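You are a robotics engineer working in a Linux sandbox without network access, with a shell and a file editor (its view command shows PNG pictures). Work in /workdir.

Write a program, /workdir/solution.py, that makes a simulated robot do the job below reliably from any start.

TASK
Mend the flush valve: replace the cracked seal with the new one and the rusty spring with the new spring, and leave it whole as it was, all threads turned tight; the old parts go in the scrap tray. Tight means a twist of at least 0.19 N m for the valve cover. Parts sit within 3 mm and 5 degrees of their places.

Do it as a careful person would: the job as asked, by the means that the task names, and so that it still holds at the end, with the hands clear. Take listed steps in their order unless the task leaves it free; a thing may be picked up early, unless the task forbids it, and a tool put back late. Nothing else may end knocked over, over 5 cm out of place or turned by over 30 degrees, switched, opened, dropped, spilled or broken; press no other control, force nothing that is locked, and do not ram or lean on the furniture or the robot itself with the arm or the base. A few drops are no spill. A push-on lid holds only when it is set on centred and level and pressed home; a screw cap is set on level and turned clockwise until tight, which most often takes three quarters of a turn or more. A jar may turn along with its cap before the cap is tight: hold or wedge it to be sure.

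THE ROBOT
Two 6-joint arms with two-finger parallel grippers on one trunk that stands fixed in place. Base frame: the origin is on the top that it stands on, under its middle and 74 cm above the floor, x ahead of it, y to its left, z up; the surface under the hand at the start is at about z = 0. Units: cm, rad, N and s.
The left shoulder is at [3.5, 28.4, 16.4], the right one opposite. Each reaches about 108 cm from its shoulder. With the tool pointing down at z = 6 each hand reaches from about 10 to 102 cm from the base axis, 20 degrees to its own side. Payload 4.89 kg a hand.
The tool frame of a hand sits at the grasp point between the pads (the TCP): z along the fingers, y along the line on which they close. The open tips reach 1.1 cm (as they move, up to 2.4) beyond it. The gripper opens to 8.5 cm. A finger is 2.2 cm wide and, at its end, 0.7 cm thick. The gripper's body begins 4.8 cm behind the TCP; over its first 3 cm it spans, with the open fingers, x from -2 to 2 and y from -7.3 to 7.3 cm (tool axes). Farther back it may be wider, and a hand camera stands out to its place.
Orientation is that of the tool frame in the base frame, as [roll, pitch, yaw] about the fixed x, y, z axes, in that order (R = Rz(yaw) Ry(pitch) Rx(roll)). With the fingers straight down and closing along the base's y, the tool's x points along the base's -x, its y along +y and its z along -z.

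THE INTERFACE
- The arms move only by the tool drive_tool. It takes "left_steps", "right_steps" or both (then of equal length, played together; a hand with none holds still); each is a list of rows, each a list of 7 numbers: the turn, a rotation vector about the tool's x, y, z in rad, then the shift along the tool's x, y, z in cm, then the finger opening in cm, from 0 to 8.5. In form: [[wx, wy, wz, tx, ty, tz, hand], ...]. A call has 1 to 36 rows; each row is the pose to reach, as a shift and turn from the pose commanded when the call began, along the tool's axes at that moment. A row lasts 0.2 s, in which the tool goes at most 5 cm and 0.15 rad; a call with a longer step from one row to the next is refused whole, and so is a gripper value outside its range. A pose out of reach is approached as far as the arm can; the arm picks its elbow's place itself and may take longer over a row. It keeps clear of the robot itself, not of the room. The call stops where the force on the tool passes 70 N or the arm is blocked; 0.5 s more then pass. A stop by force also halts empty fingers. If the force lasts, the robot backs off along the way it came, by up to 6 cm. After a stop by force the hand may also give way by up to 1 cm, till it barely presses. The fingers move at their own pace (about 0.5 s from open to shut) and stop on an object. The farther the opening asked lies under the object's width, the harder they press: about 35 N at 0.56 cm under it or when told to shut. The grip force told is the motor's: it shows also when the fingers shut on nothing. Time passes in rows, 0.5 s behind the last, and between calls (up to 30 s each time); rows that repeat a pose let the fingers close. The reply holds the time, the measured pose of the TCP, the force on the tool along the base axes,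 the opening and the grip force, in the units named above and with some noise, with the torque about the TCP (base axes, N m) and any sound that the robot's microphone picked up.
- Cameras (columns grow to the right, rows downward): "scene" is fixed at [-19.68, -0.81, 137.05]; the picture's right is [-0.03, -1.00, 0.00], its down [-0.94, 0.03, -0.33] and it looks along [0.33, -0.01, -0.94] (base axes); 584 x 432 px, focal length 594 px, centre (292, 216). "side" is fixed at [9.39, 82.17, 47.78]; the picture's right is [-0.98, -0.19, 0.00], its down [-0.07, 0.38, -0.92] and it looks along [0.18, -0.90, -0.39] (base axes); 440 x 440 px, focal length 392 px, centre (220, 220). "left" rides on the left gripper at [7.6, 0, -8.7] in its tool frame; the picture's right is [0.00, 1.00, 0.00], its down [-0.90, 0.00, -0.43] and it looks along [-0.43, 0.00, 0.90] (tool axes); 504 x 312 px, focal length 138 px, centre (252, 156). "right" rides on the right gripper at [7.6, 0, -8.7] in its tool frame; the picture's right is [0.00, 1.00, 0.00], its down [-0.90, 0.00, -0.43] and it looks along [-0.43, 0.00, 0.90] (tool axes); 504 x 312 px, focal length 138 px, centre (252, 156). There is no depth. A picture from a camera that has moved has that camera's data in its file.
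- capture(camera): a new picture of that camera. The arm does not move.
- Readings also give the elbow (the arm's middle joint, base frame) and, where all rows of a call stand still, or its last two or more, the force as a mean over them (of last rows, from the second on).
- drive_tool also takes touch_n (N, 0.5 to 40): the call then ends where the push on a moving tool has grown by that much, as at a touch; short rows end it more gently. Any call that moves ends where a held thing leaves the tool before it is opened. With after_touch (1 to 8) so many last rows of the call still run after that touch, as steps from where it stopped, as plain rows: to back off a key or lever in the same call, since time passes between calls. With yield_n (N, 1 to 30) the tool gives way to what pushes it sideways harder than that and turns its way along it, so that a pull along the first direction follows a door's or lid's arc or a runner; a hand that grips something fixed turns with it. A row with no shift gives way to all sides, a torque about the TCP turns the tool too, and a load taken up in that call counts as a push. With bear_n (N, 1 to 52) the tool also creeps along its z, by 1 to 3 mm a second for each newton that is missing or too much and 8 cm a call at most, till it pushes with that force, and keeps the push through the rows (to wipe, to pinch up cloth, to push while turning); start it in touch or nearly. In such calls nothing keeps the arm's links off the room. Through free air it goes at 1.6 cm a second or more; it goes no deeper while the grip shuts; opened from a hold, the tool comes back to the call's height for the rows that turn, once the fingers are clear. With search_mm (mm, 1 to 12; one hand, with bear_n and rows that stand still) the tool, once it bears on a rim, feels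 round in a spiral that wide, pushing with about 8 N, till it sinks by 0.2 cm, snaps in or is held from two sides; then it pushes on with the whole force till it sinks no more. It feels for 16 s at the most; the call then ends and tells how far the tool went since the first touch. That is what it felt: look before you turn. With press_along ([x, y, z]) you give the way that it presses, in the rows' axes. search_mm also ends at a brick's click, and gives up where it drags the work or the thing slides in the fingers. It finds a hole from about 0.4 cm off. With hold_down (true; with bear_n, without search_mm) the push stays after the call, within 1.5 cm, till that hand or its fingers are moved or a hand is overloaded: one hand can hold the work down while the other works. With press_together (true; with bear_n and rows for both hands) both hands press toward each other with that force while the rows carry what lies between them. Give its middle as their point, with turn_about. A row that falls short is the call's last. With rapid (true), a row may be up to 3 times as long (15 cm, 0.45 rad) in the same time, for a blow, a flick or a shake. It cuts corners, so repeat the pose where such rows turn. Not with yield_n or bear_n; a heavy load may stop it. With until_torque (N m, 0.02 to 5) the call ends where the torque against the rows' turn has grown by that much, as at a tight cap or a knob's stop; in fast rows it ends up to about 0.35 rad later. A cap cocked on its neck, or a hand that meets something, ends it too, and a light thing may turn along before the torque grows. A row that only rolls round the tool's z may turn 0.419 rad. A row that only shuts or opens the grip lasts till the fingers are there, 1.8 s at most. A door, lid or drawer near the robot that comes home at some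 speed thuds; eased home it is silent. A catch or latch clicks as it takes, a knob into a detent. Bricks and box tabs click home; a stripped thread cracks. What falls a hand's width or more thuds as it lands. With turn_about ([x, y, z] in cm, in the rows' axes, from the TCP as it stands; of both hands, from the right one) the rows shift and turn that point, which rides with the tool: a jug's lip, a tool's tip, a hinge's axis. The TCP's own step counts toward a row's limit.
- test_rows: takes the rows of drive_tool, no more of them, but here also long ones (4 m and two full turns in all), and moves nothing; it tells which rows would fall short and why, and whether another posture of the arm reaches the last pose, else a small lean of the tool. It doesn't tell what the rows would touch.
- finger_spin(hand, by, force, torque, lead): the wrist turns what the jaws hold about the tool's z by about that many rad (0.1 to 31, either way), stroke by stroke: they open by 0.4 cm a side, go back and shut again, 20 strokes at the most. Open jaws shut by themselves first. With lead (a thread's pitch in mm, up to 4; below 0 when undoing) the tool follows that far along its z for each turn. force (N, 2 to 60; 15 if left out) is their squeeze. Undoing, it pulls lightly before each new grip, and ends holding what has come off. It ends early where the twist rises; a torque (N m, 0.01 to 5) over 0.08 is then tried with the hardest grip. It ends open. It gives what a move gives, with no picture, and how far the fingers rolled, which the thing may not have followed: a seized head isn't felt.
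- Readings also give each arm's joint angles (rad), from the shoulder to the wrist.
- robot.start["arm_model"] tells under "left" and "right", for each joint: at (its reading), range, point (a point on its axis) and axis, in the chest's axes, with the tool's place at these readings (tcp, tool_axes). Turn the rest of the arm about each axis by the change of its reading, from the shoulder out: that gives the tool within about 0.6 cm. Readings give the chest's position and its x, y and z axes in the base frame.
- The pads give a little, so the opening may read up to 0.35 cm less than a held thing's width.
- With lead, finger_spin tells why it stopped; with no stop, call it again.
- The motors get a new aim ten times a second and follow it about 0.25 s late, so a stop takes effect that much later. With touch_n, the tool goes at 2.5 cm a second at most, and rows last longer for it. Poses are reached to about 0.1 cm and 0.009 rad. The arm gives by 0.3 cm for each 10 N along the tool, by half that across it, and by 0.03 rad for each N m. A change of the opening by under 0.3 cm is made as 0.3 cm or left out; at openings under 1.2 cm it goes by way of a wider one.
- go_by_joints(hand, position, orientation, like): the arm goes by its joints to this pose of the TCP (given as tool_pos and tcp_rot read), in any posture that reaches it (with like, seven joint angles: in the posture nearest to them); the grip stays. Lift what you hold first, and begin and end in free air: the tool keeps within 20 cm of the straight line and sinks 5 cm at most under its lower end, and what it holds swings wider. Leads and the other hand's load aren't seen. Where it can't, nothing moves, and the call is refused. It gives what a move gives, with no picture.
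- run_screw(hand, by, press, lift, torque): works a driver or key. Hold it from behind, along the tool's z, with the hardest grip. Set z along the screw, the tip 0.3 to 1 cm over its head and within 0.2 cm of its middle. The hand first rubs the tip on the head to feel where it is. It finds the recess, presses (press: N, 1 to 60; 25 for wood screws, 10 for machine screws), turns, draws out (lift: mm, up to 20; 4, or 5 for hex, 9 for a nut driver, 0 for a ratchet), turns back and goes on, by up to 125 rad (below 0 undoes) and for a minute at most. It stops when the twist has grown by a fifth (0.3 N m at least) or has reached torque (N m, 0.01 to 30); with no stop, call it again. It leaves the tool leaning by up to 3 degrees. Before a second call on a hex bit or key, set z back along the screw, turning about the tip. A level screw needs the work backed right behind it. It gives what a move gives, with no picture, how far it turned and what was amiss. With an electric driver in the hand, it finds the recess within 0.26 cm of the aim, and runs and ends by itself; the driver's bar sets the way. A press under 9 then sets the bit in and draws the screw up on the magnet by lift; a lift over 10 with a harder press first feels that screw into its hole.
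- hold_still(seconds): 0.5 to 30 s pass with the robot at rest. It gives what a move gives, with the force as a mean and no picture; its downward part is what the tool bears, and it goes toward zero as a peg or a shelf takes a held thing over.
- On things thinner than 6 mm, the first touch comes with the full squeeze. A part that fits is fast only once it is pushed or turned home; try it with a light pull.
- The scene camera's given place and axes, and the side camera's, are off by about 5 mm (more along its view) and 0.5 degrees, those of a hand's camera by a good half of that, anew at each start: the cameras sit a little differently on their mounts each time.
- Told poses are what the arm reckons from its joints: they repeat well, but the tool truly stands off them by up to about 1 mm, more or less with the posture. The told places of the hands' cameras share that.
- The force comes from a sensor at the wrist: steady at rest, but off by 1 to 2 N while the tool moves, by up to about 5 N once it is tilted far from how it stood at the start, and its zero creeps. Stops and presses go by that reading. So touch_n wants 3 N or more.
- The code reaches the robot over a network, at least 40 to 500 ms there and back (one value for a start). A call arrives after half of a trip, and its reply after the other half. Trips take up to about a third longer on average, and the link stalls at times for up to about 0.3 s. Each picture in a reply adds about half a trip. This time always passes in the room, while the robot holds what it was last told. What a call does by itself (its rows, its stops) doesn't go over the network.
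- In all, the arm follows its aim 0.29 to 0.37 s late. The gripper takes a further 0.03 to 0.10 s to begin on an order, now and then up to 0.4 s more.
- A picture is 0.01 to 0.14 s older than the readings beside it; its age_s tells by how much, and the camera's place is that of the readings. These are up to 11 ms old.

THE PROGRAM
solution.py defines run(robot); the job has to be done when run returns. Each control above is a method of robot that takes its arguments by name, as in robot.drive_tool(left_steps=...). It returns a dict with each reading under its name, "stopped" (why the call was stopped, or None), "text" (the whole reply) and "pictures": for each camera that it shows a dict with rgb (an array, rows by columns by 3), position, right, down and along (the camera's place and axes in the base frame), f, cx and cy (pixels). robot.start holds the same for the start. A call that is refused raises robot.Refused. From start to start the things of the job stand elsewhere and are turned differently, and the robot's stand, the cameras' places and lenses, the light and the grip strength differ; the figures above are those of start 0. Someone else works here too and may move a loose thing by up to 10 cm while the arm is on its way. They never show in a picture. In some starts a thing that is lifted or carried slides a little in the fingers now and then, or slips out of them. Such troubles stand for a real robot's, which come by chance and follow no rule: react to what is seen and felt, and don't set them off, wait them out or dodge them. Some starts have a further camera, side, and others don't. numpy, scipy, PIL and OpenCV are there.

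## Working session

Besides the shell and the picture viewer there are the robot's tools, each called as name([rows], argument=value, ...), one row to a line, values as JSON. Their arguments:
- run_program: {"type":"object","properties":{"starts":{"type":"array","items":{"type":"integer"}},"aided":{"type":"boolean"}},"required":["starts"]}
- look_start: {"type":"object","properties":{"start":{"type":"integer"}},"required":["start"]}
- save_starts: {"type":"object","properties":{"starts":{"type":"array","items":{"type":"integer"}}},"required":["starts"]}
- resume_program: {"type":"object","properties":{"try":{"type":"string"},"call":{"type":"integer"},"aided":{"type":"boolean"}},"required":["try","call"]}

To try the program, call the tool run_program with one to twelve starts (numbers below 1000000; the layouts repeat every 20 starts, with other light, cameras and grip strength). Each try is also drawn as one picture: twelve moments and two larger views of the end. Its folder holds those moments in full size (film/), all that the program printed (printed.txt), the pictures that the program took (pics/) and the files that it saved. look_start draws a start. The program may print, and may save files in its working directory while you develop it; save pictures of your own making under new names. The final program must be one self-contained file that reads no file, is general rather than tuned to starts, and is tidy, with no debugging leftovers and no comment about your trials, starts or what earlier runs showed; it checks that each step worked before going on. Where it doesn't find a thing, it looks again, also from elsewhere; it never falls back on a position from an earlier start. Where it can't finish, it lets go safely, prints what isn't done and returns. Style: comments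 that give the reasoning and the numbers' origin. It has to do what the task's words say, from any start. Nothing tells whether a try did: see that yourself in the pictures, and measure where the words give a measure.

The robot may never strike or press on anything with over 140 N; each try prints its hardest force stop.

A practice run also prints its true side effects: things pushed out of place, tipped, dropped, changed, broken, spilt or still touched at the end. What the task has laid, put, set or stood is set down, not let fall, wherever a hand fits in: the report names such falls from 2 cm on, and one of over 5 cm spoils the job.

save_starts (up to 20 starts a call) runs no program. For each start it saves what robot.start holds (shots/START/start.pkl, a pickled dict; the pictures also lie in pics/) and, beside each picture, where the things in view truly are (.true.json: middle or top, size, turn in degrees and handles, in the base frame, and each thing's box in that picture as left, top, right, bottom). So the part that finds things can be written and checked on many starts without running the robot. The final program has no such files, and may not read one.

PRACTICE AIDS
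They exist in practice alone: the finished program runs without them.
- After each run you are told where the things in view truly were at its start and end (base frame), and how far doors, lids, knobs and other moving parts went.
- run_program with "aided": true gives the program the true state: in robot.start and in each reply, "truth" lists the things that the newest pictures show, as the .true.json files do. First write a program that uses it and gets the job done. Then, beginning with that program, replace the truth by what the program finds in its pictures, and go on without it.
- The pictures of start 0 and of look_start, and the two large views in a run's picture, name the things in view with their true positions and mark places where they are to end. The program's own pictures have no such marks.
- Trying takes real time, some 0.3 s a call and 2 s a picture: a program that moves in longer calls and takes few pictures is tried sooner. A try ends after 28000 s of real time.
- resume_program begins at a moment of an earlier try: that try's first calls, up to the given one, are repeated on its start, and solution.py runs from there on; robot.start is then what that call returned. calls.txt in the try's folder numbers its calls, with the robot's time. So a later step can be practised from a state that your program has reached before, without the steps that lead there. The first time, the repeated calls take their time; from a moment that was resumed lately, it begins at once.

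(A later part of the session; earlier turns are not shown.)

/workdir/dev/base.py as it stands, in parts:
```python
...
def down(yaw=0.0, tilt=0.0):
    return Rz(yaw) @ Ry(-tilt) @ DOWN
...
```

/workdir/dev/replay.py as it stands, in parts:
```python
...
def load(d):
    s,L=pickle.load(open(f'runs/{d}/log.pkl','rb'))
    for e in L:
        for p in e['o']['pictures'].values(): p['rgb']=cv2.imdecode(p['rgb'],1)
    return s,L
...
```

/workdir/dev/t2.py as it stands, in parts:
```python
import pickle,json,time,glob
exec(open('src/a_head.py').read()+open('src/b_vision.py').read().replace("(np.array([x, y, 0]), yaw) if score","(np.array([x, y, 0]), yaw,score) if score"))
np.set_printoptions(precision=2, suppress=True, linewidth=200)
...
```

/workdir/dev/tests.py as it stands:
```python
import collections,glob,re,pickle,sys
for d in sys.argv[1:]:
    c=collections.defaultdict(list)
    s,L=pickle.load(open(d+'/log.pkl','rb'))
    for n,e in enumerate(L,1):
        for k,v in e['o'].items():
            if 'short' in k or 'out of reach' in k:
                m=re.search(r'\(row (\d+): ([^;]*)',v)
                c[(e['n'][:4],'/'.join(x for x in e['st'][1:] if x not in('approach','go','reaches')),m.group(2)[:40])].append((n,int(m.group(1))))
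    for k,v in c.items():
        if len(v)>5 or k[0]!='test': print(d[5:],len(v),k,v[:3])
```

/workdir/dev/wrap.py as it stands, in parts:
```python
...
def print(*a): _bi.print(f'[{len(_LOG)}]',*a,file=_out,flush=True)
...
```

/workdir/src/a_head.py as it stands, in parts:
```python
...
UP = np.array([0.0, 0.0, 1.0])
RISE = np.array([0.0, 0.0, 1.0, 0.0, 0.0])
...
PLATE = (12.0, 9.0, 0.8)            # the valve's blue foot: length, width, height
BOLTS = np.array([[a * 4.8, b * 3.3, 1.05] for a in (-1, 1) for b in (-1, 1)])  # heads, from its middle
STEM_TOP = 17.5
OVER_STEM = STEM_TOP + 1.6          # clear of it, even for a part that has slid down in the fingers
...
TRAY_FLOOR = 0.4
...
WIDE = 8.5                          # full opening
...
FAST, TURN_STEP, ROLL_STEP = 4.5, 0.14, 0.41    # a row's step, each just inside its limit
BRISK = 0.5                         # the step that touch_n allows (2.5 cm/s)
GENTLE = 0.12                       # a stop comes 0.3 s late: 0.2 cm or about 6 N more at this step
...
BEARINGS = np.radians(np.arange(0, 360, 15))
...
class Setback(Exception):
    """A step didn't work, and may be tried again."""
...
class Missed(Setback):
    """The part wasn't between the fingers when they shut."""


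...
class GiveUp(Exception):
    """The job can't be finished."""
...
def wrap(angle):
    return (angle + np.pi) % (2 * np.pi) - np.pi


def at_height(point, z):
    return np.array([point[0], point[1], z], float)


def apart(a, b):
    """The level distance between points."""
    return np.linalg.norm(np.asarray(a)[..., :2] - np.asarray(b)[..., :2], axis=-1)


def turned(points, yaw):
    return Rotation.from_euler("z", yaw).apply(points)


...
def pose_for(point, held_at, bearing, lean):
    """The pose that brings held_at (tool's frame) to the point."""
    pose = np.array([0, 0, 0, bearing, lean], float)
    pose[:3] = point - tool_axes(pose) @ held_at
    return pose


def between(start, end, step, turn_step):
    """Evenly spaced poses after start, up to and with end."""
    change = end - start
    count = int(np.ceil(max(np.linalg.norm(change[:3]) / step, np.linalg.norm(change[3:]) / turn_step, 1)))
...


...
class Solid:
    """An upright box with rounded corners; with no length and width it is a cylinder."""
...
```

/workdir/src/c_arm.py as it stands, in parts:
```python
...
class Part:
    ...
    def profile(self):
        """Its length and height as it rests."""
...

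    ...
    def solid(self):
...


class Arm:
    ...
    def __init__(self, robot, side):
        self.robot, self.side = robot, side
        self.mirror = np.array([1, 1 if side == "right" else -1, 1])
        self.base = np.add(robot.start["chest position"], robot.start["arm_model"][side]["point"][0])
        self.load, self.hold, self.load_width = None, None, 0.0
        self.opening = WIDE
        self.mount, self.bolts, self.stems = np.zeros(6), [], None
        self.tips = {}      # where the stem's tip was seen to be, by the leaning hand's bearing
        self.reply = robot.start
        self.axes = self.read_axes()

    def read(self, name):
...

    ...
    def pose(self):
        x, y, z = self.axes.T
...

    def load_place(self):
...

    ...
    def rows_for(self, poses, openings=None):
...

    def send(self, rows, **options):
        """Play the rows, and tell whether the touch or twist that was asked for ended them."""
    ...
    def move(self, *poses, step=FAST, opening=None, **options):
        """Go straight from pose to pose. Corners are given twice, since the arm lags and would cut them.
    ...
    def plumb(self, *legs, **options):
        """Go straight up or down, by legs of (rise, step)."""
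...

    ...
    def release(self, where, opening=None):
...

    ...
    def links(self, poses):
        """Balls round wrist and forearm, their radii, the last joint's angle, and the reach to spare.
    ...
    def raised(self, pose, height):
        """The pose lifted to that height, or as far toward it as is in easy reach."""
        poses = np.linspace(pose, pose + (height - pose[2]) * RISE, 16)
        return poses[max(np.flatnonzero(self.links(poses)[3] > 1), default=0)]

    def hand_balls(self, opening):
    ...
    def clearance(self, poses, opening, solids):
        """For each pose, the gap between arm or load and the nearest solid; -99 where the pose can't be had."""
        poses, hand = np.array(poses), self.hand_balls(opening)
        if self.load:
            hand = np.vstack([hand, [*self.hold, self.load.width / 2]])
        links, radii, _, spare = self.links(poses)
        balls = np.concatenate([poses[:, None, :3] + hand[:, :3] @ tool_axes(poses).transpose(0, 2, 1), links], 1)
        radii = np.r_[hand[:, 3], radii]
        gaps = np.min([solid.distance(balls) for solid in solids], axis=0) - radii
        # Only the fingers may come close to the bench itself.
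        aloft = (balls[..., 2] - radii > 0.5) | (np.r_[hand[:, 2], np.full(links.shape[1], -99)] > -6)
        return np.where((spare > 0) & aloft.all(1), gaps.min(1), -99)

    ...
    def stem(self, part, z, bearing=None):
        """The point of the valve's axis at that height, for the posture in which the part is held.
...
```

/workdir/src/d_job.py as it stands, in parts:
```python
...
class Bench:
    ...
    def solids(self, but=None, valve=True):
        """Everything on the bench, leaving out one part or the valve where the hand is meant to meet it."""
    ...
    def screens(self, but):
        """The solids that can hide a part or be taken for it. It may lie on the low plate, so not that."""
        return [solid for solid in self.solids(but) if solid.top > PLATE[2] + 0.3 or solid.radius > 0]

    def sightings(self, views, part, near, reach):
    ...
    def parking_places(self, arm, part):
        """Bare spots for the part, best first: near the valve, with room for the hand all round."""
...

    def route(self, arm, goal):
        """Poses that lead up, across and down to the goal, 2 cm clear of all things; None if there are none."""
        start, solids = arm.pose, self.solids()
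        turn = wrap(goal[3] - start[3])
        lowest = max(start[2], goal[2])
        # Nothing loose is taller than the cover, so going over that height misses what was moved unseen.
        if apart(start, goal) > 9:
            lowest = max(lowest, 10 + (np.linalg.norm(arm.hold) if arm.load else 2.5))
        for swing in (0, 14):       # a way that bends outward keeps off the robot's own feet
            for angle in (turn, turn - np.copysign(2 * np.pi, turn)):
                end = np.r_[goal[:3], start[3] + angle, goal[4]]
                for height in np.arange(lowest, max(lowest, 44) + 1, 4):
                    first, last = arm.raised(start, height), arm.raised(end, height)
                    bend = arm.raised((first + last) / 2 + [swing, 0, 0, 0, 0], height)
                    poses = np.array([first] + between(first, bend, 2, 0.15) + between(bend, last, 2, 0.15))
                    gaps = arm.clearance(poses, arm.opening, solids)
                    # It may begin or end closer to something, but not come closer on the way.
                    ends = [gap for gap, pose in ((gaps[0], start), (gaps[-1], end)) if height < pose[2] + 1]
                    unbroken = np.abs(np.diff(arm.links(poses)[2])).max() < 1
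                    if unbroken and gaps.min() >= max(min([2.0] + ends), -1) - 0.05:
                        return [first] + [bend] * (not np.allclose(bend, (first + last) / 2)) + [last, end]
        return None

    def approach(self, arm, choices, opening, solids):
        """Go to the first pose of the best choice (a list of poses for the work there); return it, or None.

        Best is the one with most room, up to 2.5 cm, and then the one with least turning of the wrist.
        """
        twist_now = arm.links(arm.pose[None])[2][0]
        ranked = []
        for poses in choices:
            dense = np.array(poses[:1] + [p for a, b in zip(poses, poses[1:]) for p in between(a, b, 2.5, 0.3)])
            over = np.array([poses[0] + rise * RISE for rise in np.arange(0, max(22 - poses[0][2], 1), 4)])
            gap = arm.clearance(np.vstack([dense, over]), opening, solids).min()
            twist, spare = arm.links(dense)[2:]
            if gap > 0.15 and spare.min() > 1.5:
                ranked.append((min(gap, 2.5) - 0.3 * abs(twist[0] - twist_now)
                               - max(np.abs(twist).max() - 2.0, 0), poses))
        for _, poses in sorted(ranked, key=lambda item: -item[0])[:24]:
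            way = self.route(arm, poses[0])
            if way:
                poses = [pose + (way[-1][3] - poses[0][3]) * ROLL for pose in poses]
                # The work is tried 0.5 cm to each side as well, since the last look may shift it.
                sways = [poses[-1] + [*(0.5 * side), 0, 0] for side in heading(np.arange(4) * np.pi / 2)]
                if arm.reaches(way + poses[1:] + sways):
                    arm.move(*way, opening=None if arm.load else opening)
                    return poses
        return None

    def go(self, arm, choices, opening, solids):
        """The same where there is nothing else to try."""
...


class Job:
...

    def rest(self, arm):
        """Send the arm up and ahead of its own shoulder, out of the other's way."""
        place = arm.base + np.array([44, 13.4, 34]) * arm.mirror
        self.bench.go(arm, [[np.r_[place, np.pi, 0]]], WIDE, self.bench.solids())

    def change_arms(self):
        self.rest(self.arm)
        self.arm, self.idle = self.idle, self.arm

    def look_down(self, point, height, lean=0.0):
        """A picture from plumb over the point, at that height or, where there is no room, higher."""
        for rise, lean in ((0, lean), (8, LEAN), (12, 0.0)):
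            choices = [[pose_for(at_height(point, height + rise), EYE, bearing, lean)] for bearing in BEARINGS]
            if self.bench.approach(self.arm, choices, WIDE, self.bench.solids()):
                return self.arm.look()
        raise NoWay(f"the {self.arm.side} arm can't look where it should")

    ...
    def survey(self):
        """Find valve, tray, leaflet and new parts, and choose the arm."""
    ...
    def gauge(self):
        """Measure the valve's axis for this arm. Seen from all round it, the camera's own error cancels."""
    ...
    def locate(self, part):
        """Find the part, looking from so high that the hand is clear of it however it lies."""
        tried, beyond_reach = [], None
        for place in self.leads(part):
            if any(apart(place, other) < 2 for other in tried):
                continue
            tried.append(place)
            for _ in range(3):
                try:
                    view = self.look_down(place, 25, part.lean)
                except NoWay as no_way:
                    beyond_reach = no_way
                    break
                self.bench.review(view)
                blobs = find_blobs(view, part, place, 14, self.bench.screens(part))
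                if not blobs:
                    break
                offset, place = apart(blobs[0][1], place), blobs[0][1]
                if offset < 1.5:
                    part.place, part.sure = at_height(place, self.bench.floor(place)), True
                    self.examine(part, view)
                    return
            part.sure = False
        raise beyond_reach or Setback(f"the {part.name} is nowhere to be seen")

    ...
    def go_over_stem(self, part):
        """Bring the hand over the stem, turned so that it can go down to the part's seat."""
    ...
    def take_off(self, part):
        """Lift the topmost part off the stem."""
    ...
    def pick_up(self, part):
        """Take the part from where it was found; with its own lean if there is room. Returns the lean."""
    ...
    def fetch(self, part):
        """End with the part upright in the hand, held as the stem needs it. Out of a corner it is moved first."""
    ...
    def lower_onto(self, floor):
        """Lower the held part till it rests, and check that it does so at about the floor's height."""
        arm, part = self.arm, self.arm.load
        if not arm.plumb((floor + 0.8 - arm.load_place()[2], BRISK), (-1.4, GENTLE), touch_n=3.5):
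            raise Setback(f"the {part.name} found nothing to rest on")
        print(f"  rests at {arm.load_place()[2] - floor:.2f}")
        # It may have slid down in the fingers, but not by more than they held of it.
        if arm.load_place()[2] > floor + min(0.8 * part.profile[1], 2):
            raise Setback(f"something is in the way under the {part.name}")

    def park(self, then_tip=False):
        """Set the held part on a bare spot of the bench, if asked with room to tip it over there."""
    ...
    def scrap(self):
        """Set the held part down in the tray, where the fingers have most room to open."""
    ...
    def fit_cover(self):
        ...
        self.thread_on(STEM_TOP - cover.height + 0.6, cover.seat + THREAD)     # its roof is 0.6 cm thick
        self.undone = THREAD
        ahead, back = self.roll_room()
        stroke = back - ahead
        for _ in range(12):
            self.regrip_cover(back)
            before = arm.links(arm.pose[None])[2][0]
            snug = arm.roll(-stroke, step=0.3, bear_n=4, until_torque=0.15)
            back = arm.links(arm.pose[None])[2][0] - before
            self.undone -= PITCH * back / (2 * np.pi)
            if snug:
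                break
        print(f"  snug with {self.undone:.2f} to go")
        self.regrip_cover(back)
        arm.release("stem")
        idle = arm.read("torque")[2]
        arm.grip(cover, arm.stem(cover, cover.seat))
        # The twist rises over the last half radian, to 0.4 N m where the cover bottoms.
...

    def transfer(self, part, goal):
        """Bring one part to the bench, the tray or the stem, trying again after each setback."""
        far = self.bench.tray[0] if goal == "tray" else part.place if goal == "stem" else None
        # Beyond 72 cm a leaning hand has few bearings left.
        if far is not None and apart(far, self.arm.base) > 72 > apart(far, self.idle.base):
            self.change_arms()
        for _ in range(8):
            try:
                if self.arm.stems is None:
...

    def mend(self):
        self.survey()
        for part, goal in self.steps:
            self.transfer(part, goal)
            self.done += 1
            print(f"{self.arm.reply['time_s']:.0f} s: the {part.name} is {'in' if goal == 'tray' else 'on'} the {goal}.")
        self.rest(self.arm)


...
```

View /workdir/runs/016_start1/film.png

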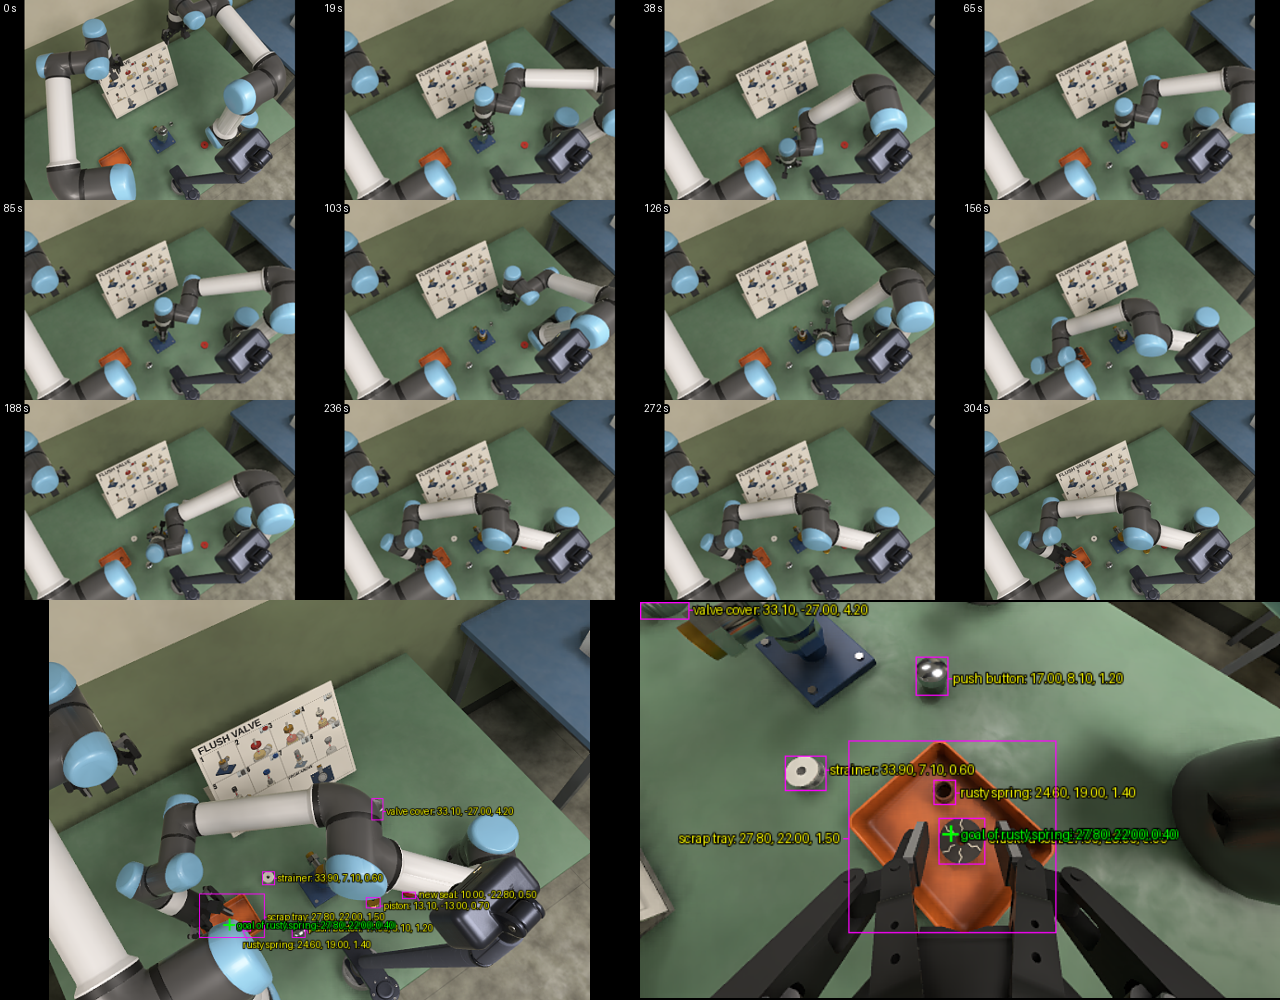

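```bash
cd /workdir && cat runs/016_start1/log.txt | tail -30; cat runs/016_start1/printed.txt | tail; python dev/tests.py runs/016*; python - <<'E'
import pickle
s=pickle.load(open('shots/1/start.pkl','rb'))
import pprint; pprint.pprint(s['arm_model'],width=200,compact=True)
E
```

```text
[29]   rests at 0.08
[30] 39 s: the push button is on the bench.
[59]   rests at 0.07
[60] 107 s: the valve cover is on the bench.
[64]   tip [24.26 -5.11] bolts [24.22 -5.07] clear 0.79
[70]   rests at -0.02
[71] 127 s: the spring retainer is on the bench.
[88]   rests at 0.04
[89] 157 s: the rusty spring is in the tray.
[93]   tip [24.22 -5.1 ] bolts [24.22 -5.06] clear 0.73
[99]   rests at 0.07
[100] 179 s: the strainer is on the bench.
[104]   tip [24.26 -5.11] bolts [24.22 -5.07] clear 0.80
[110]   rests at 0.05
[111] 202 s: the piston is on the bench.
[127]   rests at 0.06
[128] 233 s: the cracked seal is in the tray.
[671] Setback: the right arm can't look where it should.
[673] Giving up: the right arm finds no clear way.
real 632 cpu 9 ['[673] Giving up: the right arm finds no clear way.']
016_start1 49 ('test', 'fetch/locate/look_down', 'the arm would meet the other arm') [(129, 1), (130, 1), (131, 1)]
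016_start1 49 ('test', 'fetch/locate/leads/look_down', 'the arm would meet the other arm') [(178, 1), (179, 1), (180, 1)]
016_start1 443 ('test', 'fetch/locate/leads/sweep/look_down', 'the arm would meet the other arm') [(229, 1), (230, 1), (231, 1)]
016_start10 58 ('test', 'fetch/locate/look_down', 'the arm would meet the other arm') [(132, 1), (133, 1), (134, 1)]
016_start10 65 ('test', 'fetch/locate/leads/look_down', 'the arm would meet the other arm') [(190, 1), (191, 1), (192, 1)]
016_start10 442 ('test', 'fetch/locate/leads/sweep/look_down', 'the arm would meet the other arm') [(257, 1), (258, 1), (259, 1)]
016_start11 61 ('test', 'fetch/locate/look_down', 'the arm would meet the other arm') [(128, 1), (129, 1), (130, 1)]
016_start11 64 ('test', 'fetch/locate/leads/look_down', 'the arm would meet the other arm') [(189, 1), (190, 1), (191, 1)]
016_start11 444 ('test', 'fetch/locate/leads/sweep/look_down', 'the arm would meet the other arm') [(255, 1), (256, 1), (257, 1)]
016_start12 28 ('test', 'park', 'the arm would meet the other arm') [(57, 3), (58, 2), (59, 3)]
016_start12 114 ('test', 'fetch/locate/look_down', 'the arm would meet the other arm') [(170, 5), (171, 5), (172, 5)]
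016_start12 7 ('test', 'fetch/locate/look_down', "the arm would meet the robot's body") [(175, 4), (177, 4), (185, 4)]
016_start12 55 ('test', 'fetch/locate/leads/look_down', 'the arm would meet the other arm') [(222, 4), (223, 5), (224, 3)]
016_start14 11 ('test', 'park', 'the arm would meet the other arm') [(68, 2), (69, 2), (70, 2)]
016_start14 1 ('driv', 'fit_cover/regrip_cover/roll', 'joint 6 at its end (1 is at the shoulder') [(289, 1)]
016_start15 22 ('test', 'fetch/park', 'the arm would meet the other arm') [(160, 3), (161, 3), (162, 3)]
016_start15 1 ('driv', 'fit_cover/regrip_cover/roll', 'joint 6 at its end (1 is at the shoulder') [(317, 1)]
016_start2 6 ('test', 'scrap/find_tray', 'the arm would meet the other arm') [(79, 3), (80, 3), (81, 3)]
016_start2 10 ('test', 'fetch/locate/look_down', 'the arm would meet the other arm') [(217, 3), (218, 3), (219, 3)]
016_start4 9 ('test', 'fetch/locate/look_down', 'the arm would meet the other arm') [(178, 2), (179, 2), (180, 3)]
016_start5 6 ('test', 'scrap/find_tray', 'the arm would meet the other arm') [(79, 2), (80, 4), (118, 2)]
016_start5 6 ('test', 'fetch/pick_up', 'the arm would meet the other arm') [(134, 2), (135, 3), (136, 3)]
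016_start8 6 ('test', 'scrap/find_tray', 'the arm would meet the other arm') [(81, 2), (82, 4), (120, 2)]
016_start8 8 ('test', 'fetch/pick_up', 'the arm would meet the other arm') [(291, 2), (292, 2), (293, 2)]
016_start9 6 ('test', 'scrap/find_tray', 'the arm would meet the other arm') [(79, 3), (80, 3), (81, 3)]
{'left': {'at': [0.44698, 0.1042, 0.0, 1.15576, 1.25978, 1.57027, 0.44803],
          'axis': [[0.0, 0.0, -1.0], [0.4323, 0.9017, 0.0], [0.0, 0.0, 0.0], [0.4323, 0.9017, 0.0], [-0.4323, -0.9017, 0.0], [0.9017, -0.4323, -0.0003], [0.0004, 0.0003, 1.0]],
          'point': [[6.0, 42.0, 0.0], [0.03, 29.56, 0.0], [0.03, 29.56, 0.0], [9.69, 39.46, 42.27], [43.34, 23.32, 54.26], [37.85, 11.87, 54.26], [46.86, 7.54, 44.26]],
          'range': [[-2.96706, 2.96706], [-1.65806, 1.95477], [0.0, 0.0], [0.03491, 2.86234], [-1.15192, 4.76475], [-2.96706, 2.96706], [-3.05433, 3.05433]],
          'slides': [False, False, False, False, False, False, False],
          'tcp': [46.86, 7.54, 30.05],
          'tool_axes': [[-1.0, -0.0009, 0.0004], [-0.0009, 1.0, -0.0003], [-0.0004, -0.0003, -1.0]]},
 'right': {'at': [-0.07383, -0.0384, 0.0, 1.53729, 1.49837, 1.56992, -0.07261],
           'axis': [[0.0, 0.0, 1.0], [0.0737, 0.9973, 0.0], [0.0, 0.0, 0.0], [0.0737, 0.9973, 0.0], [-0.0737, -0.9973, 0.0], [-0.9973, 0.0737, 0.0006], [-0.0005, 0.0009, -1.0]],
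           'point': [[6.0, -42.0, 0.0], [7.02, -28.24, 0.0], [7.02, -28.24, 0.0], [4.42, -41.18, 42.47], [43.42, -44.06, 45.29], [44.35, -31.4, 45.29], [54.32, -32.13, 35.28]],
           'range': [[-2.96706, 2.96706], [-1.65806, 1.95477], [0.0, 0.0], [0.03491, 2.86234], [-1.15192, 4.76475], [-2.96706, 2.96706], [-3.05433, 3.05433]],
           'slides': [False, False, False, False, False, False, False],
           'tcp': [54.31, -32.11, 21.08],
           'tool_axes': [[-1.0, 0.0011, 0.0005], [0.0011, 1.0, 0.0009], [-0.0005, 0.0009, -1.0]]}}
```

```bash
cd /workdir && grep -v "rests at\|tip \[" runs/016_start2/log.txt; grep -h Setback runs/016_start12/log.txt; grep "tip\|hand\|feels\|on the stem at" runs/016_start9/log.txt; python dev/slides.py runs/016* | cut -c1-200
```

```text
[30] 39 s: the push button is on the bench.
[60] 109 s: the valve cover is on the bench.
[71] 131 s: the spring retainer is on the bench.
[89] 159 s: the rusty spring is in the tray.
[100] 182 s: the strainer is on the bench.
[111] 208 s: the piston is on the bench.
[129] 240 s: the cracked seal is in the tray.
[133]   sees the new seal at [ 34.93 -26.91], doubt 0.15 clear 0.80
[137]   sees the new seal at [ 34.93 -26.91], doubt 0.13 clear 0.84
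[145]   in the hand [0.12 0.03] clear 0.59
[148]   on the stem at 0.03 True
[150] 274 s: the new seal is on the stem.
[154]   sees the piston at [ 25.15 -28.93], doubt 0.07 clear 0.76
[158]   sees the piston at [ 25.17 -28.91], doubt 0.08 clear 0.79
[166]   in the hand [0.15 0.04] clear 0.58
[169]   on the stem at 0.01 True
[171] 311 s: the piston is on the stem.
[175]   sees the strainer at [ 10.96 -12.95], doubt 0.00 clear 0.70
[179]   sees the strainer at [ 10.9  -12.95], doubt 0.09 clear 0.77
[187]   in the hand [0.08 0.02] clear 0.33
[190]   on the stem at 0.00 True
[192] 341 s: the strainer is on the stem.
[197]   sees the new spring at [ 21.08 -19.85], doubt 1.23 clear 0.60
[197] Setback: the right hand has no room to grip the new spring.
[224]   sees the new spring at [ 21.  -19.7], doubt 1.28 clear 0.60
[224] Setback: the left hand has no room to grip the new spring.
[231]   sees the new spring at [ 21.04 -19.82], doubt 1.18 clear 0.59
[231] Setback: the right hand has no room to grip the new spring.
[252]   sees the new spring at [ 22.29 -40.7 ], doubt 0.33 clear 0.75
[256]   sees the new spring at [ 22.28 -40.66], doubt 0.11 clear 0.83
[264]   in the hand [0. 0.] clear 0.39
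[267]   on the stem at -0.01 True
[269] 436 s: the new spring is on the stem.
[273]   sees the spring retainer at [32.95 -3.01], doubt 0.14 clear 0.71
[277]   sees the spring retainer at [32.97 -2.99], doubt 0.08 clear 0.76
[285]   in the hand [ 0.11 -0.03] clear 0.43
[288]   on the stem at 0.02 True
[290] 464 s: the spring retainer is on the stem.
[296]   sees the valve cover at [ 34.17 -40.97], doubt 0.05 clear 0.45
[300]   sees the valve cover at [ 34.17 -40.95], doubt 0.04 clear 0.43
[310]   on the stem at 0.05 True
[328]   snug with 0.00 to go
[338]   twists [0.   0.27 0.33 0.35 0.36 0.72]
[340] 559 s: the valve cover is on the stem.
[344]   sees the push button at [18.18 -1.92], doubt 0.06 clear 0.44
[348]   sees the push button at [18.24 -1.92], doubt 0.15 clear 0.45
[357]   on the stem at 0.20 False
[361]   pressed at 18.80 snap
[368] 600 s: the push button is on the stem.
[370] The valve is mended.
[386] Setback: the left arm can't look where it should.
[491] Setback: stopped in row 16 (left hand): the arm was blocked (arm near the other arm); the commanded pose is now the measured one.
[64]   tip [ 24.5  -14.95] bolts [ 24.46 -15.03] clear 0.80
[93]   tip [ 24.47 -14.91] bolts [ 24.47 -15.03] clear 0.62
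[104]   tip [ 24.52 -14.91] bolts [ 24.48 -15.03] clear 0.81
[145]   in the hand [ 0.14 -0.05] clear 0.56
[147]   feels
[149]   on the stem at 0.01 True
[167]   in the hand [0.16 0.  ] clear 0.61
[169]   feels
[170]   on the stem at 0.02 False
[188]   in the hand [0.03 0.05] clear 0.29
[190]   feels
[191]   on the stem at 0.01 False
[209]   in the hand [-0.04 -0.01] clear 0.39
[212]   on the stem at 0.04 True
[230]   in the hand [-0.01  0.04] clear 0.45
[232]   feels
[233]   on the stem at 0.00 False
[252]   feels
[253]   on the stem at 0.00 False
[298]   on the stem at 0.21 False
runs/016_start1 grips 11
runs/016_start10 grips 11
runs/016_start11 grips 11
runs/016_start12 584 688.5 ['fit_button', 'plumb'] push button tool [-0.01  0.05 -0.55] world [-0.03 -0.04  0.55] [3.4, 3.4, 2.3]
runs/016_start12 585 689.6 ['fit_button', 'move'] push button tool [ 0.05 -0.11  0.59] world [ 0.08  0.09 -0.59] [3.4, 3.4, 2.3]
runs/016_start12 grips 26
runs/016_start14 grips 18
runs/016_start15 grips 19
runs/016_start2 361 590.3 ['fit_button', 'plumb'] push button tool [ 0.02  0.03 -0.46] world [-0.04 -0.    0.46] [3.4, 3.4, 2.3]
runs/016_start2 362 591.2 ['fit_button', 'move'] push button tool [-0.01 -0.02  0.63] world [ 0.03 -0.   -0.63] [3.4, 3.4, 2.3]
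runs/016_start2 grips 26
runs/016_start4 28 37.6 ['approach', 'move'] push button tool [-0.04  0.01 -0.23] world [ 0.03 -0.03  0.23] [3.4, 3.4, 2.3]
runs/016_start4 126 247.8 ['approach', 'move'] cracked seal tool [-0.25 -0.08  0.04] world [ 0.11 -0.16 -0.19] [4.0, 3.8, 1.0]
runs/016_start4 318 563.6 ['fit_button', 'plumb'] push button tool [ 0.   -0.03 -0.43] world [0.01 0.03 0.43] [3.4, 3.4, 2.3]
runs/016_start4 319 564.6 ['fit_button', 'move'] push button tool [0.01 0.12 0.41] world [-0.02 -0.12 -0.41] [3.4, 3.4, 2.3]
runs/016_start4 grips 26
runs/016_start5 293 503.4 ['fit_cover', 'roll'] strainer tool [-0.04 -0.07 -0.19] world [-0.08 -0.01  0.19] [3.2, 3.0, 1.1]
runs/016_start5 329 558.5 ['fit_button', 'plumb'] push button tool [ 0.   -0.06 -0.54] world [0.02 0.06 0.54] [3.4, 3.4, 2.3]
runs/016_start5 330 559.5 ['fit_button', 'move'] push button tool [-0.02  0.14  0.54] world [-0.06 -0.13 -0.54] [3.4, 3.4, 2.3]
runs/016_start5 grips 26
runs/016_start6 307 535.4 ['fit_button', 'plumb'] push button tool [ 0.04 -0.   -0.55] world [ 0.04 -0.01  0.55] [3.4, 3.4, 2.3]
runs/016_start6 308 536.4 ['fit_button', 'move'] push button tool [-0.01 -0.01  0.59] world [-0.01  0.01 -0.59] [3.4, 3.4, 2.3]
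runs/016_start6 grips 26
runs/016_start8 316 542.5 ['fit_button', 'plumb'] push button tool [-0.01  0.04 -0.45] world [0.02 0.03 0.45] [3.4, 3.4, 2.3]
runs/016_start8 317 543.4 ['fit_button', 'move'] push button tool [ 0.02 -0.01  0.45] world [-0.02 -0.   -0.45] [3.4, 3.4, 2.3]
runs/016_start8 grips 26
runs/016_start9 302 549.1 ['fit_button', 'plumb'] push button tool [-0.   -0.02 -0.46] world [ 0.02 -0.01  0.46] [3.4, 3.4, 2.3]
runs/016_start9 303 550.0 ['fit_button', 'move'] push button tool [-0.02  0.01  0.49] world [ 0.    0.02 -0.49] [3.4, 3.4, 2.3]
runs/016_start9 grips 26
```

```bash
cd /workdir && python - <<'E'
import json,numpy as np
for k in range(20):
    T={t['name']:t for t in json.load(open(f'shots/{k}/pics/000_scene.true.json'))['things']}
    f=lambda n:(np.round(T[n].get('centre',T[n].get('top'))[:2]).astype(int).tolist() if n in T else None)
    print(k,'valve',f('valve cover'),'tray',f('scrap'),'seal',f('new seal'),'spring',f('new spring'),[ (n,f(n)) for n in T if 'leaf' in n or 'card' in n or 'sheet' in n])
print(list(T)); print(T['new spring'])
E
```

```text
0 valve [19, 0] tray [23, 27] seal [10, -21] spring [16, -31] [('leaflet', [44, -14])]
1 valve [24, -5] tray [28, 22] seal [10, -23] spring [30, -15] [('leaflet', [59, -12])]
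2 valve [24, -15] tray [28, 12] seal [35, -27] spring [22, -41] [('leaflet', [58, -17])]
3 valve [19, -10] tray [23, 17] seal [23, -22] spring [28, -29] [('leaflet', [49, -10])]
4 valve [19, 0] tray [23, 27] seal [20, -23] spring [24, -14] [('leaflet', [51, 12])]
5 valve [19, 0] tray [23, 27] seal [10, 10] spring [5, -16] [('leaflet', [59, -5])]
6 valve [19, -5] tray [23, 22] seal [24, -17] spring [13, -19] [('leaflet', [51, 1])]
7 valve [24, -10] tray [28, 17] seal [21, -20] spring [29, -29] [('leaflet', [60, -6])]
8 valve [19, 0] tray [23, 27] seal [22, -12] spring [9, -7] [('leaflet', [58, 11])]
9 valve [24, -15] tray [28, 12] seal [39, -17] spring [30, -29] [('leaflet', [58, -12])]
10 valve [24, -5] tray [28, 22] seal [13, -15] spring [31, -10] [('leaflet', [58, -3])]
11 valve [24, -5] tray [28, 22] seal [24, -20] spring [31, -16] [('leaflet', [59, 8])]
12 valve [24, 5] tray [28, 32] seal [9, -27] spring [44, -14] [('leaflet', [50, 18])]
13 valve [19, -10] tray [23, 17] seal [20, -25] spring [26, -33] [('leaflet', [52, -7])]
14 valve [19, 5] tray [23, 32] seal [19, -10] spring [9, -4] [('leaflet', [54, 11])]
15 valve [14, 5] tray [18, 32] seal [5, 11] spring [21, -7] []
16 valve [26, 5] tray [22, -22] seal [26, 22] spring [10, 8] []
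17 valve [24, 0] tray [28, 27] seal [18, -15] spring [25, -10] [('leaflet', [54, -12])]
18 valve [24, -15] tray [28, 12] seal [26, -45] spring [34, -20] [('leaflet', [53, -22])]
19 valve [19, -15] tray [23, 12] seal [7, -21] spring [15, -24] [('leaflet', [51, -28])]
['new seal', 'new spring', 'valve cover', 'push button', 'scrap', 'leaflet']
{'name': 'new spring', 'centre': [15.1, -24.5, 1.0], 'size': [1.9, 1.8, 2.0], 'yaw': 59.0, 'tilt': 0, 'foot_top_z': [0.0, 2.0], 'box': [359, 289, 368, 299]}
```

```bash
cd /workdir && python - <<'E'
import re
def sub(f,a,b):
    s=open(f).read(); assert s.count(a)==1,(f,a,s.count(a)); open(f,'w').write(s.replace(a,b))
c='src/c_arm.py'; d='src/d_job.py'
sub(c,'''        self.load, self.hold, self.load_width = None, None, 0.0
''','''        # The other arm as it rests, 84 cm to the side: shoulder, upper arm, forearm and hand.
        self.other = [Solid(self.base + self.mirror * [x, y, 0], top, radius, size, bottom=bottom)
                      for x, y, size, radius, bottom, top in ((0, 77, (0, 14), 6.5, 10, 23), (0, 70, (0, 0), 6.5, 10, 66),
                                                              (16, 83, (36, 0), 6.5, 54, 81), (41, 71, (8, 4), 7, 48, 81))]
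        self.load, self.hold, self.load_width = None, None, 0.0
''')
sub(c,'''        """The pose lifted to that height, or as far toward it as is in easy reach."""
        poses = np.linspace(pose, pose + (height - pose[2]) * RISE, 16)
        return poses[max(np.flatnonzero(self.links(poses)[3] > 1), default=0)]
''','''        """The pose lifted to that height, or as far toward it as is in easy reach and clear of the other arm."""
        poses = np.linspace(pose, pose + (height - pose[2]) * RISE, 16)
        free = (self.links(poses)[3] > 1) & (self.clearance(poses, self.opening, []) > 2.5)
        return poses[max(np.flatnonzero(free), default=0)]
''')
sub(c,'''for solid in solids], axis=0) - radii''','''for solid in solids + self.other], axis=0) - radii''')
sub(d,'''        """The solids that can hide a part or be taken for it. It may lie on the low plate, so not that."""
        return [solid for solid in self.solids(but) if solid.top > PLATE[2] + 0.3 or solid.radius > 0]
''','''        """The solids that can hide a part or be taken for it. It may lie on the plate, so of that only the bolts."""
        bolts = [Solid(head, head[2], 0.4, bottom=PLATE[2]) for head in self.valve[0] + turned(BOLTS, self.valve[1])]
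        return bolts + [solid for solid in self.solids(but) if solid.top > PLATE[2] + 0.3 or solid.radius > 0]
''')
sub(d,'''            back = arm.links(arm.pose[None])[2][0] - before
''','''            back = abs(arm.links(arm.pose[None])[2][0] - before)
''')
sub(d,'''        if not arm.plumb((floor + 0.8 - arm.load_place()[2], BRISK), (-1.4, GENTLE), touch_n=3.5):
''','''        # It may sit higher in the fingers than reckoned, so the way ends only where they would touch down.
        beyond = max(part.profile[1] - 3.7, 0) + 0.6
        if not arm.plumb((floor + 0.8 - arm.load_place()[2], BRISK), (-0.8 - beyond, GENTLE), touch_n=3.5):
''')
s=open(d).read()
i=s.index('    def transfer('); j=s.index('    def mend(')
s=s[:i]+'''    def attempt(self, part, goal):
        """One try at bringing the part from wherever it is to the bench, the tray or the stem."""
        if self.arm.stems is None:
            self.gauge()
        if part.where == "stem":
            self.take_off(part)
        elif goal == "stem":
            self.fetch(part)
        else:
            self.locate(part)
            if (part.place[2] == TRAY_FLOOR) == (goal == "tray"):
                part.where = goal
                return
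            self.pick_up(part)
        if goal == "bench":
            self.park()
        elif goal == "tray":
            self.scrap()
        else:
            self.go_over_stem(part)
            {self.cover: self.fit_cover, self.button: self.fit_button}.get(part, self.fit_ring)()
            self.back_off()

    def transfer(self, part, goal):
        """Bring one part to its goal, beginning anew after each setback."""
        far = self.bench.tray[0] if goal == "tray" else part.place if goal == "stem" else None
        # Beyond 72 cm a leaning hand has few bearings left.
        swap = far is not None and apart(far, self.arm.base) > 72 > apart(far, self.idle.base)
        for tries in range(8):
            try:
                if tries:
                    self.let_go()
                if swap:
                    self.change_arms()
                return self.attempt(part, goal)
            except Setback as setback:
                print(f"Setback: {setback}.")
                swap = isinstance(setback, NoWay)
                self.take_stock(part, setback)
        raise GiveUp(f"the {part.name} can't be brought to the {goal}")

    def take_stock(self, part, setback):
        """Note where the part is likeliest to be after the setback."""
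        if isinstance(setback, Slipped):
            self.arm.release("stem" if apart(self.arm.load_place(), self.bench.valve[0]) < 0.6 else "bench")
            part.place[2], part.sure, part.upright, part.lying = 0, False, False, None
        elif not part.upright and not part.sure and isinstance(setback, Missed):
            # It fell and hasn't been found since: if it isn't on the stem it is on the bench, and the reverse.
            part.where = "bench" if part.where == "stem" else "stem"

    def back_off(self):
        """Lift the hand clear of the work. A part that sticks on the stem is left there, as far down as it goes."""
        arm = self.arm
        if apart(arm.pose, self.bench.valve[0]) > 3:
            arm.move(arm.raised(arm.pose, max(arm.pose[2], 8)))
        elif not arm.load:
            arm.plumb((max(STEM_TOP + 5 - arm.pose[2], 0), FAST))
        elif arm.plumb((max(OVER_STEM - arm.load_place()[2], 0), BRISK), touch_n=12):
            arm.plumb((arm.load.seat - arm.load_place()[2], 2 * GENTLE), touch_n=6)
            arm.release("stem")
            self.back_off()

    def let_go(self):
        """Get the hand empty and clear, without dropping what it holds."""
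        self.back_off()
        if self.arm.load:
            self.park()
            self.back_off()

'''+s[j:]
open(d,'w').write(s)
sub(d,'''        raise beyond_reach or Setback(f"the {part.name} is nowhere to be seen")''','''        raise beyond_reach or Missed(f"the {part.name} is nowhere to be seen")''')
sub('src/a_head.py','''    """The part wasn't between the fingers when they shut."""''','''    """The part isn't where it was thought to be."""''')
E
cat > dev/x3.py <<'E'

# drop tests: pictures of fallen parts (dev only)
_mend0=Job.mend
def _truth(self,name):
    self.robot.capture(camera='scene')
    T={t['name']:t for t in self.robot.truth}
    return T.get(name)
def _mend(self):
    T={t['name']:t for t in self.robot.start['truth']}; key=tuple(np.round(T['new seal']['centre'][:2]).astype(int))
    modes={(20,-23):self.button,(24,-17):self.cover,(22,-12):self.new_seal,(39,-17):self.new_spring}
    if key not in modes: return _mend0(self)
    part=modes[key]; self.survey(); arm=self.arm; rng=np.random.default_rng(1)
    if part is self.cover: self.transfer(self.button,'bench')
    if part.where=='stem': self.transfer(part,'bench')
    def shots(tag):
        self.back_off()
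        t=None
        for h,l in ((34,0.0),(25,part.lean),(part.height+15,0.0)):
            self.look_down(part.place,h,l)
            t={t['name']:t for t in self.robot.truth}.get(part.name) or _truth(self,part.name)
            part.place=at_height(t['centre'],0); print('SHOT',tag,h,t)
        part.sure=True
        return t
    for n in range(4):
        try:
            if n==0: self.locate(part)
            self.pick_up(part); part.upright=False; self.park(then_tip=True); print('lying',part.lying); shots(f'tip{n}')
        except Setback as e:
            print('SETBACK',e); self.take_stock(part,e); self.let_go(); shots('fail')
    for n in range(5):
        try:
            t=shots('pre') if n==0 else t
            part.lying=None if t['tilt']<30 or t['tilt']>150 else np.radians(t['yaw'])
            self.pick_up(part)
            spot=self.bench.parking_places(arm,part)[0]
            self.bench.go(arm,[[pose_for(spot+(12+2*n)*UP,arm.hold,b,arm.pose[4])] for b in BEARINGS],0,self.bench.solids())
            arm.load=None; part.where='bench'; part.place=spot
            p=arm.pose; dv=np.r_[(spot-self.bench.valve[0])[:2]/apart(spot,self.bench.valve[0])*2,0,0,0.05]
            arm.opening=part.opening; arm.send(arm.rows_for([p+dv*k for k in (1,2,3,4)],[0,arm.opening,arm.opening,arm.opening]))
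            t=shots(f'drop{n}')
        except Setback as e:
            print('SETBACK',e); self.take_stock(part,e); self.let_go(); t=shots('fail')
_ex=Job.examine
def _examine(self,part,view):
    if part.upright: return _ex(self,part,view)
    t={t['name']:t for t in self.robot.truth}.get(part.name)
    if t: part.place=at_height(t['centre'],0); print('EXAM',t)
Job.examine=_examine
Job.mend=_mend
E
timeout 900 python dev/fake.py 0 1 2 5 8 10 12 14 15 16 18 19; cat src/*.py dev/x3.py dev/wrap.py > solution.py
```

```text
0 14 t 420 calls 175 cpu 3 [[19, -14], [31, 9], [15, 13], [26, -13], [22, -22]] []
1 4 t 140 calls 55 cpu 4 [[22, -19], [33, -27], [20, 8]] ['Setback: the right arm finds no clear way.', 'Setback: the right arm finds no clear way.', 'Setback: the right arm finds no clear way.', 'Setback: the right arm finds no clear way.', 'Setback: the right arm finds no clear way.', 'Setback: the right arm finds no clear way.', 'Setback: the right arm finds no clear way.', 'Setback: the right arm finds no clear way.', "Setback GIVEUP the strainer can't be brought to the bench"]
2 14 t 437 calls 176 cpu 3 [[18, -2], [9, -14], [33, -3], [26, -29], [34, -37]] []
5 14 t 422 calls 175 cpu 3 [[19, -14], [34, -12], [28, 12], [36, 7], [25, -22]] []
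8 14 t 426 calls 175 cpu 3 [[29, 12], [35, -15], [15, 13], [37, 6], [14, -15]] []
10 4 t 140 calls 55 cpu 5 [[24, -19], [37, -21], [20, 8]] ['Setback: the right arm finds no clear way.', 'Setback: the right arm finds no clear way.', 'Setback: the right arm finds no clear way.', 'Setback: the right arm finds no clear way.', 'Setback: the right arm finds no clear way.', 'Setback: the right arm finds no clear way.', 'Setback: the right arm finds no clear way.', 'Setback: the right arm finds no clear way.', "Setback GIVEUP the strainer can't be brought to the bench"]
12 14 t 446 calls 178 cpu 5 [[24, -9], [32, -20], [14, 15], [28, 18], [14, -11]] ["Setback: the left arm can't look where it should."]
14 3 t 112 calls 47 cpu 2 [[29, -7], [27, -21], [14, 17]] ['Setback: the right arm finds no clear way.', 'Setback: the right arm finds no clear way.', 'Setback: the right arm finds no clear way.', 'Setback: the right arm finds no clear way.', 'Setback: the right arm finds no clear way.', 'Setback: the right arm finds no clear way.', 'Setback: the right arm finds no clear way.', 'Setback: the right arm finds no clear way.', "Setback GIVEUP the rusty spring can't be brought to the tray"]
15 14 t 433 calls 176 cpu 2 [[24, 17], [14, -15], [15, 18], [29, -5], [28, -15]] []
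16 14 t 415 calls 175 cpu 2 [[39, 2], [41, 16], [30, -8], [17, -7], [17, 17]] []
18 14 t 442 calls 177 cpu 3 [[18, -2], [9, -14], [31, -28], [34, -3], [41, 6]] []
19 14 t 428 calls 175 cpu 3 [[29, -3], [28, -32], [20, -2], [36, -9], [38, 1]] []
```

```bash
cd /workdir && cat > /tmp/dbg.py <<'E'
import sys
k=sys.argv[1]; sys.argv=['x',k]
exec(open('dev/fake.py').read())
np.set_printoptions(precision=1,suppress=True,linewidth=200)
a=j.arm; print(a.side,a.pose,a.load and a.load.name)
ps=np.array([a.pose+h*RISE for h in range(0,44,4)])
print(a.clearance(ps,a.opening,[]), a.links(ps)[3])
print(a.links(ps)[0][0])
E
python /tmp/dbg.py 1 | cut -c1-200; python /tmp/dbg.py 14 | cut -c1-200
```

```text
1 4 t 140 calls 55 cpu 5 [[22, -19], [33, -27], [20, 8]] ['Setback: the right arm finds no clear way.', 'Setback: the right arm finds no clear way.', 'Setback: the right arm finds no clear way.', 'Set
right [27.6 19.1  2.6 -1.3  0.7] None
[  2.4   2.4   2.4   2.4   1.2  -1.1  -1.3  -3.5  -6.3 -99.  -99. ] [12.3 11.6 10.7  9.5  8.1  6.6  4.9  3.   0.9 -1.3 -3.6]
[[ 23.7  33.5  21.6]
 [ 23.3  35.3  24. ]
 [ 22.1  29.6  24.2]
 [ 20.1  24.9  27.4]
 [ 26.3  23.2  26.9]
 [ 34.6  19.6  26.9]
 [ 31.3  17.2  28.6]
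 [ 29.2  12.3  31.1]
 [ 27.1   7.4  33.6]
 [ 25.1   2.5  36.2]
 [ 23.   -2.3  38.7]
 [ 20.9  -7.2  41.2]
 [ 18.8 -12.1  43.8]]
14 3 t 112 calls 47 cpu 2 [[29, -7], [27, -21], [14, 17]] ['Setback: the right arm finds no clear way.', 'Setback: the right arm finds no clear way.', 'Setback: the right arm finds no clear way.', 'Se
right [14.6 17.4  8.  -2.6  0.7] None
[  2.7   2.7   2.7   2.7   1.9   1.4   1.4   1.4   1.4   1.4 -99. ] [18.3 17.1 15.8 14.2 12.4 10.4  8.3  6.   3.6  1.  -1.6]
[[ 27.5  24.8  27.1]
 [ 29.1  25.7  29.4]
 [ 25.5  21.2  29.8]
 [ 23.1  16.8  33.2]
 [ 29.1  14.4  32.6]
 [ 37.   10.1  32.6]
 [ 33.6   8.   34.4]
 [ 31.    3.4  37.1]
 [ 28.5  -1.2  39.7]
 [ 26.   -5.8  42.4]
 [ 23.4 -10.4  45. ]
 [ 20.9 -15.   47.7]
 [ 18.4 -19.6  50.3]]
```

```bash
cd /workdir && cat > dev/ed.py <<'E'
def sub(f,a,b):
    f={'a':'src/a_head.py','b':'src/b_vision.py','c':'src/c_arm.py','d':'src/d_job.py'}.get(f,f)
    s=open(f).read(); assert s.count(a)==1,(f,a,s.count(a)); open(f,'w').write(s.replace(a,b))
def span(f,a,b,new):
    f={'a':'src/a_head.py','b':'src/b_vision.py','c':'src/c_arm.py','d':'src/d_job.py'}.get(f,f)
    s=open(f).read(); assert s.count(a)==1,(f,a,s.count(a)); i=s.index(a); j=s.index(b,i+1) if b else len(s); open(f,'w').write(s[:i]+new+s[j:])
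E
python - <<'E'
exec(open('dev/ed.py').read())
span('c','        # The other arm as it rests','        self.load, self.hold, self.load_width = None','''        # It rests folded up over its shoulder, and gets there by way of a pose like the one it starts in.
        self.resting = [np.r_[self.base + self.mirror * place, np.pi, 0] for place in ([44, 13.4, 28], [18, 13.4, 50])]
        # The other arm as it rests, 84 cm to the side: its shoulder, its upper arm, and all the rest.
        self.other = [Solid(self.base + self.mirror * [x, y, 0], top, 7.0, size, bottom=bottom)
                      for x, y, size, bottom, top in ((0, 77, (0, 14), 9, 24), (-3, 70, (0, 0), 9, 64), (6, 77, (28, 14), 64, 99))]
''')
span('d','    def rest(self, arm):','    def look_down','''    def rest(self, arm):
        """Fold the arm up, out of the other's way."""
        arm.move(self.bench.go(arm, [arm.resting], WIDE, self.bench.solids())[1])

    def change_arms(self):
        self.rest(self.arm)
        self.arm, self.idle = self.idle, self.arm
        self.arm.move(self.arm.resting[0])

''')
span('d','    def route(self, arm, goal):','    def approach(','''    def route(self, arm, goal):
        """Poses that lead up, across and down to the goal, if possible 2 cm clear of all things; or None."""
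        start, solids = arm.pose, self.solids()
        turn = wrap(goal[3] - start[3])
        lowest = max(start[2], goal[2])
        # Nothing loose is taller than the cover, so going over that height misses what was moved unseen.
        if apart(start, goal) > 9:
            lowest = max(lowest, 10 + (np.linalg.norm(arm.hold) if arm.load else 2.5))
        widest, best = 0.1, None
        for swing in (0, 14):       # a way that bends outward keeps off the robot's own feet
            for angle in (turn, turn - np.copysign(2 * np.pi, turn)):
                end = np.r_[goal[:3], start[3] + angle, goal[4]]
                for height in np.arange(lowest, max(lowest, 44) + 1, 4):
                    first, last = arm.raised(start, height), arm.raised(end, height)
                    bend = arm.raised((first + last) / 2 + [swing, 0, 0, 0, 0], height)
                    poses = np.array([first] + between(first, bend, 2, 0.15) + between(bend, last, 2, 0.15))
                    if np.abs(np.diff(arm.links(poses)[2])).max() > 1:      # across the last joint's stop
                        continue
                    way = [first] + [bend] * (not np.allclose(bend, (first + last) / 2)) + [last, end]
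                    gaps = arm.clearance(poses, arm.opening, solids)
                    # It may begin or end closer to something, but not come closer on the way.
                    ends = [gap for gap, pose in ((gaps[0], start), (gaps[-1], end)) if height < pose[2] + 1]
                    if gaps.min() >= max(min([2.0] + ends), -1) - 0.05:
                        return way
                    if gaps.min() > widest:
                        widest, best = gaps.min(), way
        return best

''')
E
timeout 900 python dev/fake.py $(seq 0 19) | cut -c1-250; cat src/*.py dev/x3.py dev/wrap.py > solution.py
```

```text
0 14 t 431 calls 180 cpu 2 [[19, -14], [40, 22], [15, 13], [29, 12], [26, -12]] []
1 14 t 428 calls 177 cpu 2 [[22, -19], [33, -27], [20, 8], [34, 7], [13, -13]] []
2 14 t 430 calls 177 cpu 2 [[18, -2], [9, -14], [33, -3], [26, -29], [34, -37]] []
3 14 t 463 calls 180 cpu 3 [[27, 2], [34, -43], [18, 3], [31, -21], [6, -14]] []
4 14 t 423 calls 177 cpu 2 [[15, -14], [37, -17], [15, 13], [29, 12], [35, -3]] []
5 14 t 425 calls 177 cpu 2 [[19, -14], [34, -12], [28, 12], [36, 7], [25, -22]] []
6 14 t 428 calls 177 cpu 2 [[29, 7], [34, -26], [16, 8], [34, -13], [8, -13]] []
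7 14 t 434 calls 177 cpu 3 [[18, 3], [40, 0], [27, 3], [34, -22], [11, -13]] []
8 14 t 433 calls 177 cpu 3 [[29, 12], [35, -15], [15, 13], [37, 6], [14, -15]] []
9 14 t 425 calls 177 cpu 3 [[18, -2], [38, -39], [33, -3], [11, -13], [39, -26]] []
10 14 t 436 calls 177 cpu 3 [[24, -19], [37, -21], [20, 8], [34, 7], [14, 15]] []
11 14 t 433 calls 177 cpu 3 [[17, 8], [41, -23], [33, 7], [14, -15], [14, 17]] []
12 14 t 450 calls 184 cpu 3 [[24, -9], [32, -20], [20, 18], [29, 18], [12, 12]] ["Setback: the left arm can't look where it should."]
13 14 t 437 calls 177 cpu 2 [[29, -22], [37, -40], [28, 2], [19, 3], [6, -14]] []
14 14 t 439 calls 180 cpu 3 [[29, -7], [27, -21], [28, 17], [19, 18], [35, 14]] []
15 14 t 436 calls 180 cpu 2 [[24, 17], [14, -15], [15, 18], [29, -5], [28, -15]] []
16 14 t 424 calls 177 cpu 2 [[39, 2], [41, 16], [30, -8], [17, -7], [17, 17]] []
17 14 t 435 calls 180 cpu 2 [[14, 11], [32, -21], [33, 12], [24, 13], [41, 20]] []
18 14 t 437 calls 178 cpu 2 [[18, -2], [9, -14], [31, -28], [34, -3], [41, 6]] []
19 14 t 423 calls 177 cpu 2 [[29, -3], [28, -32], [20, -2], [36, -9], [38, 1]] []
```

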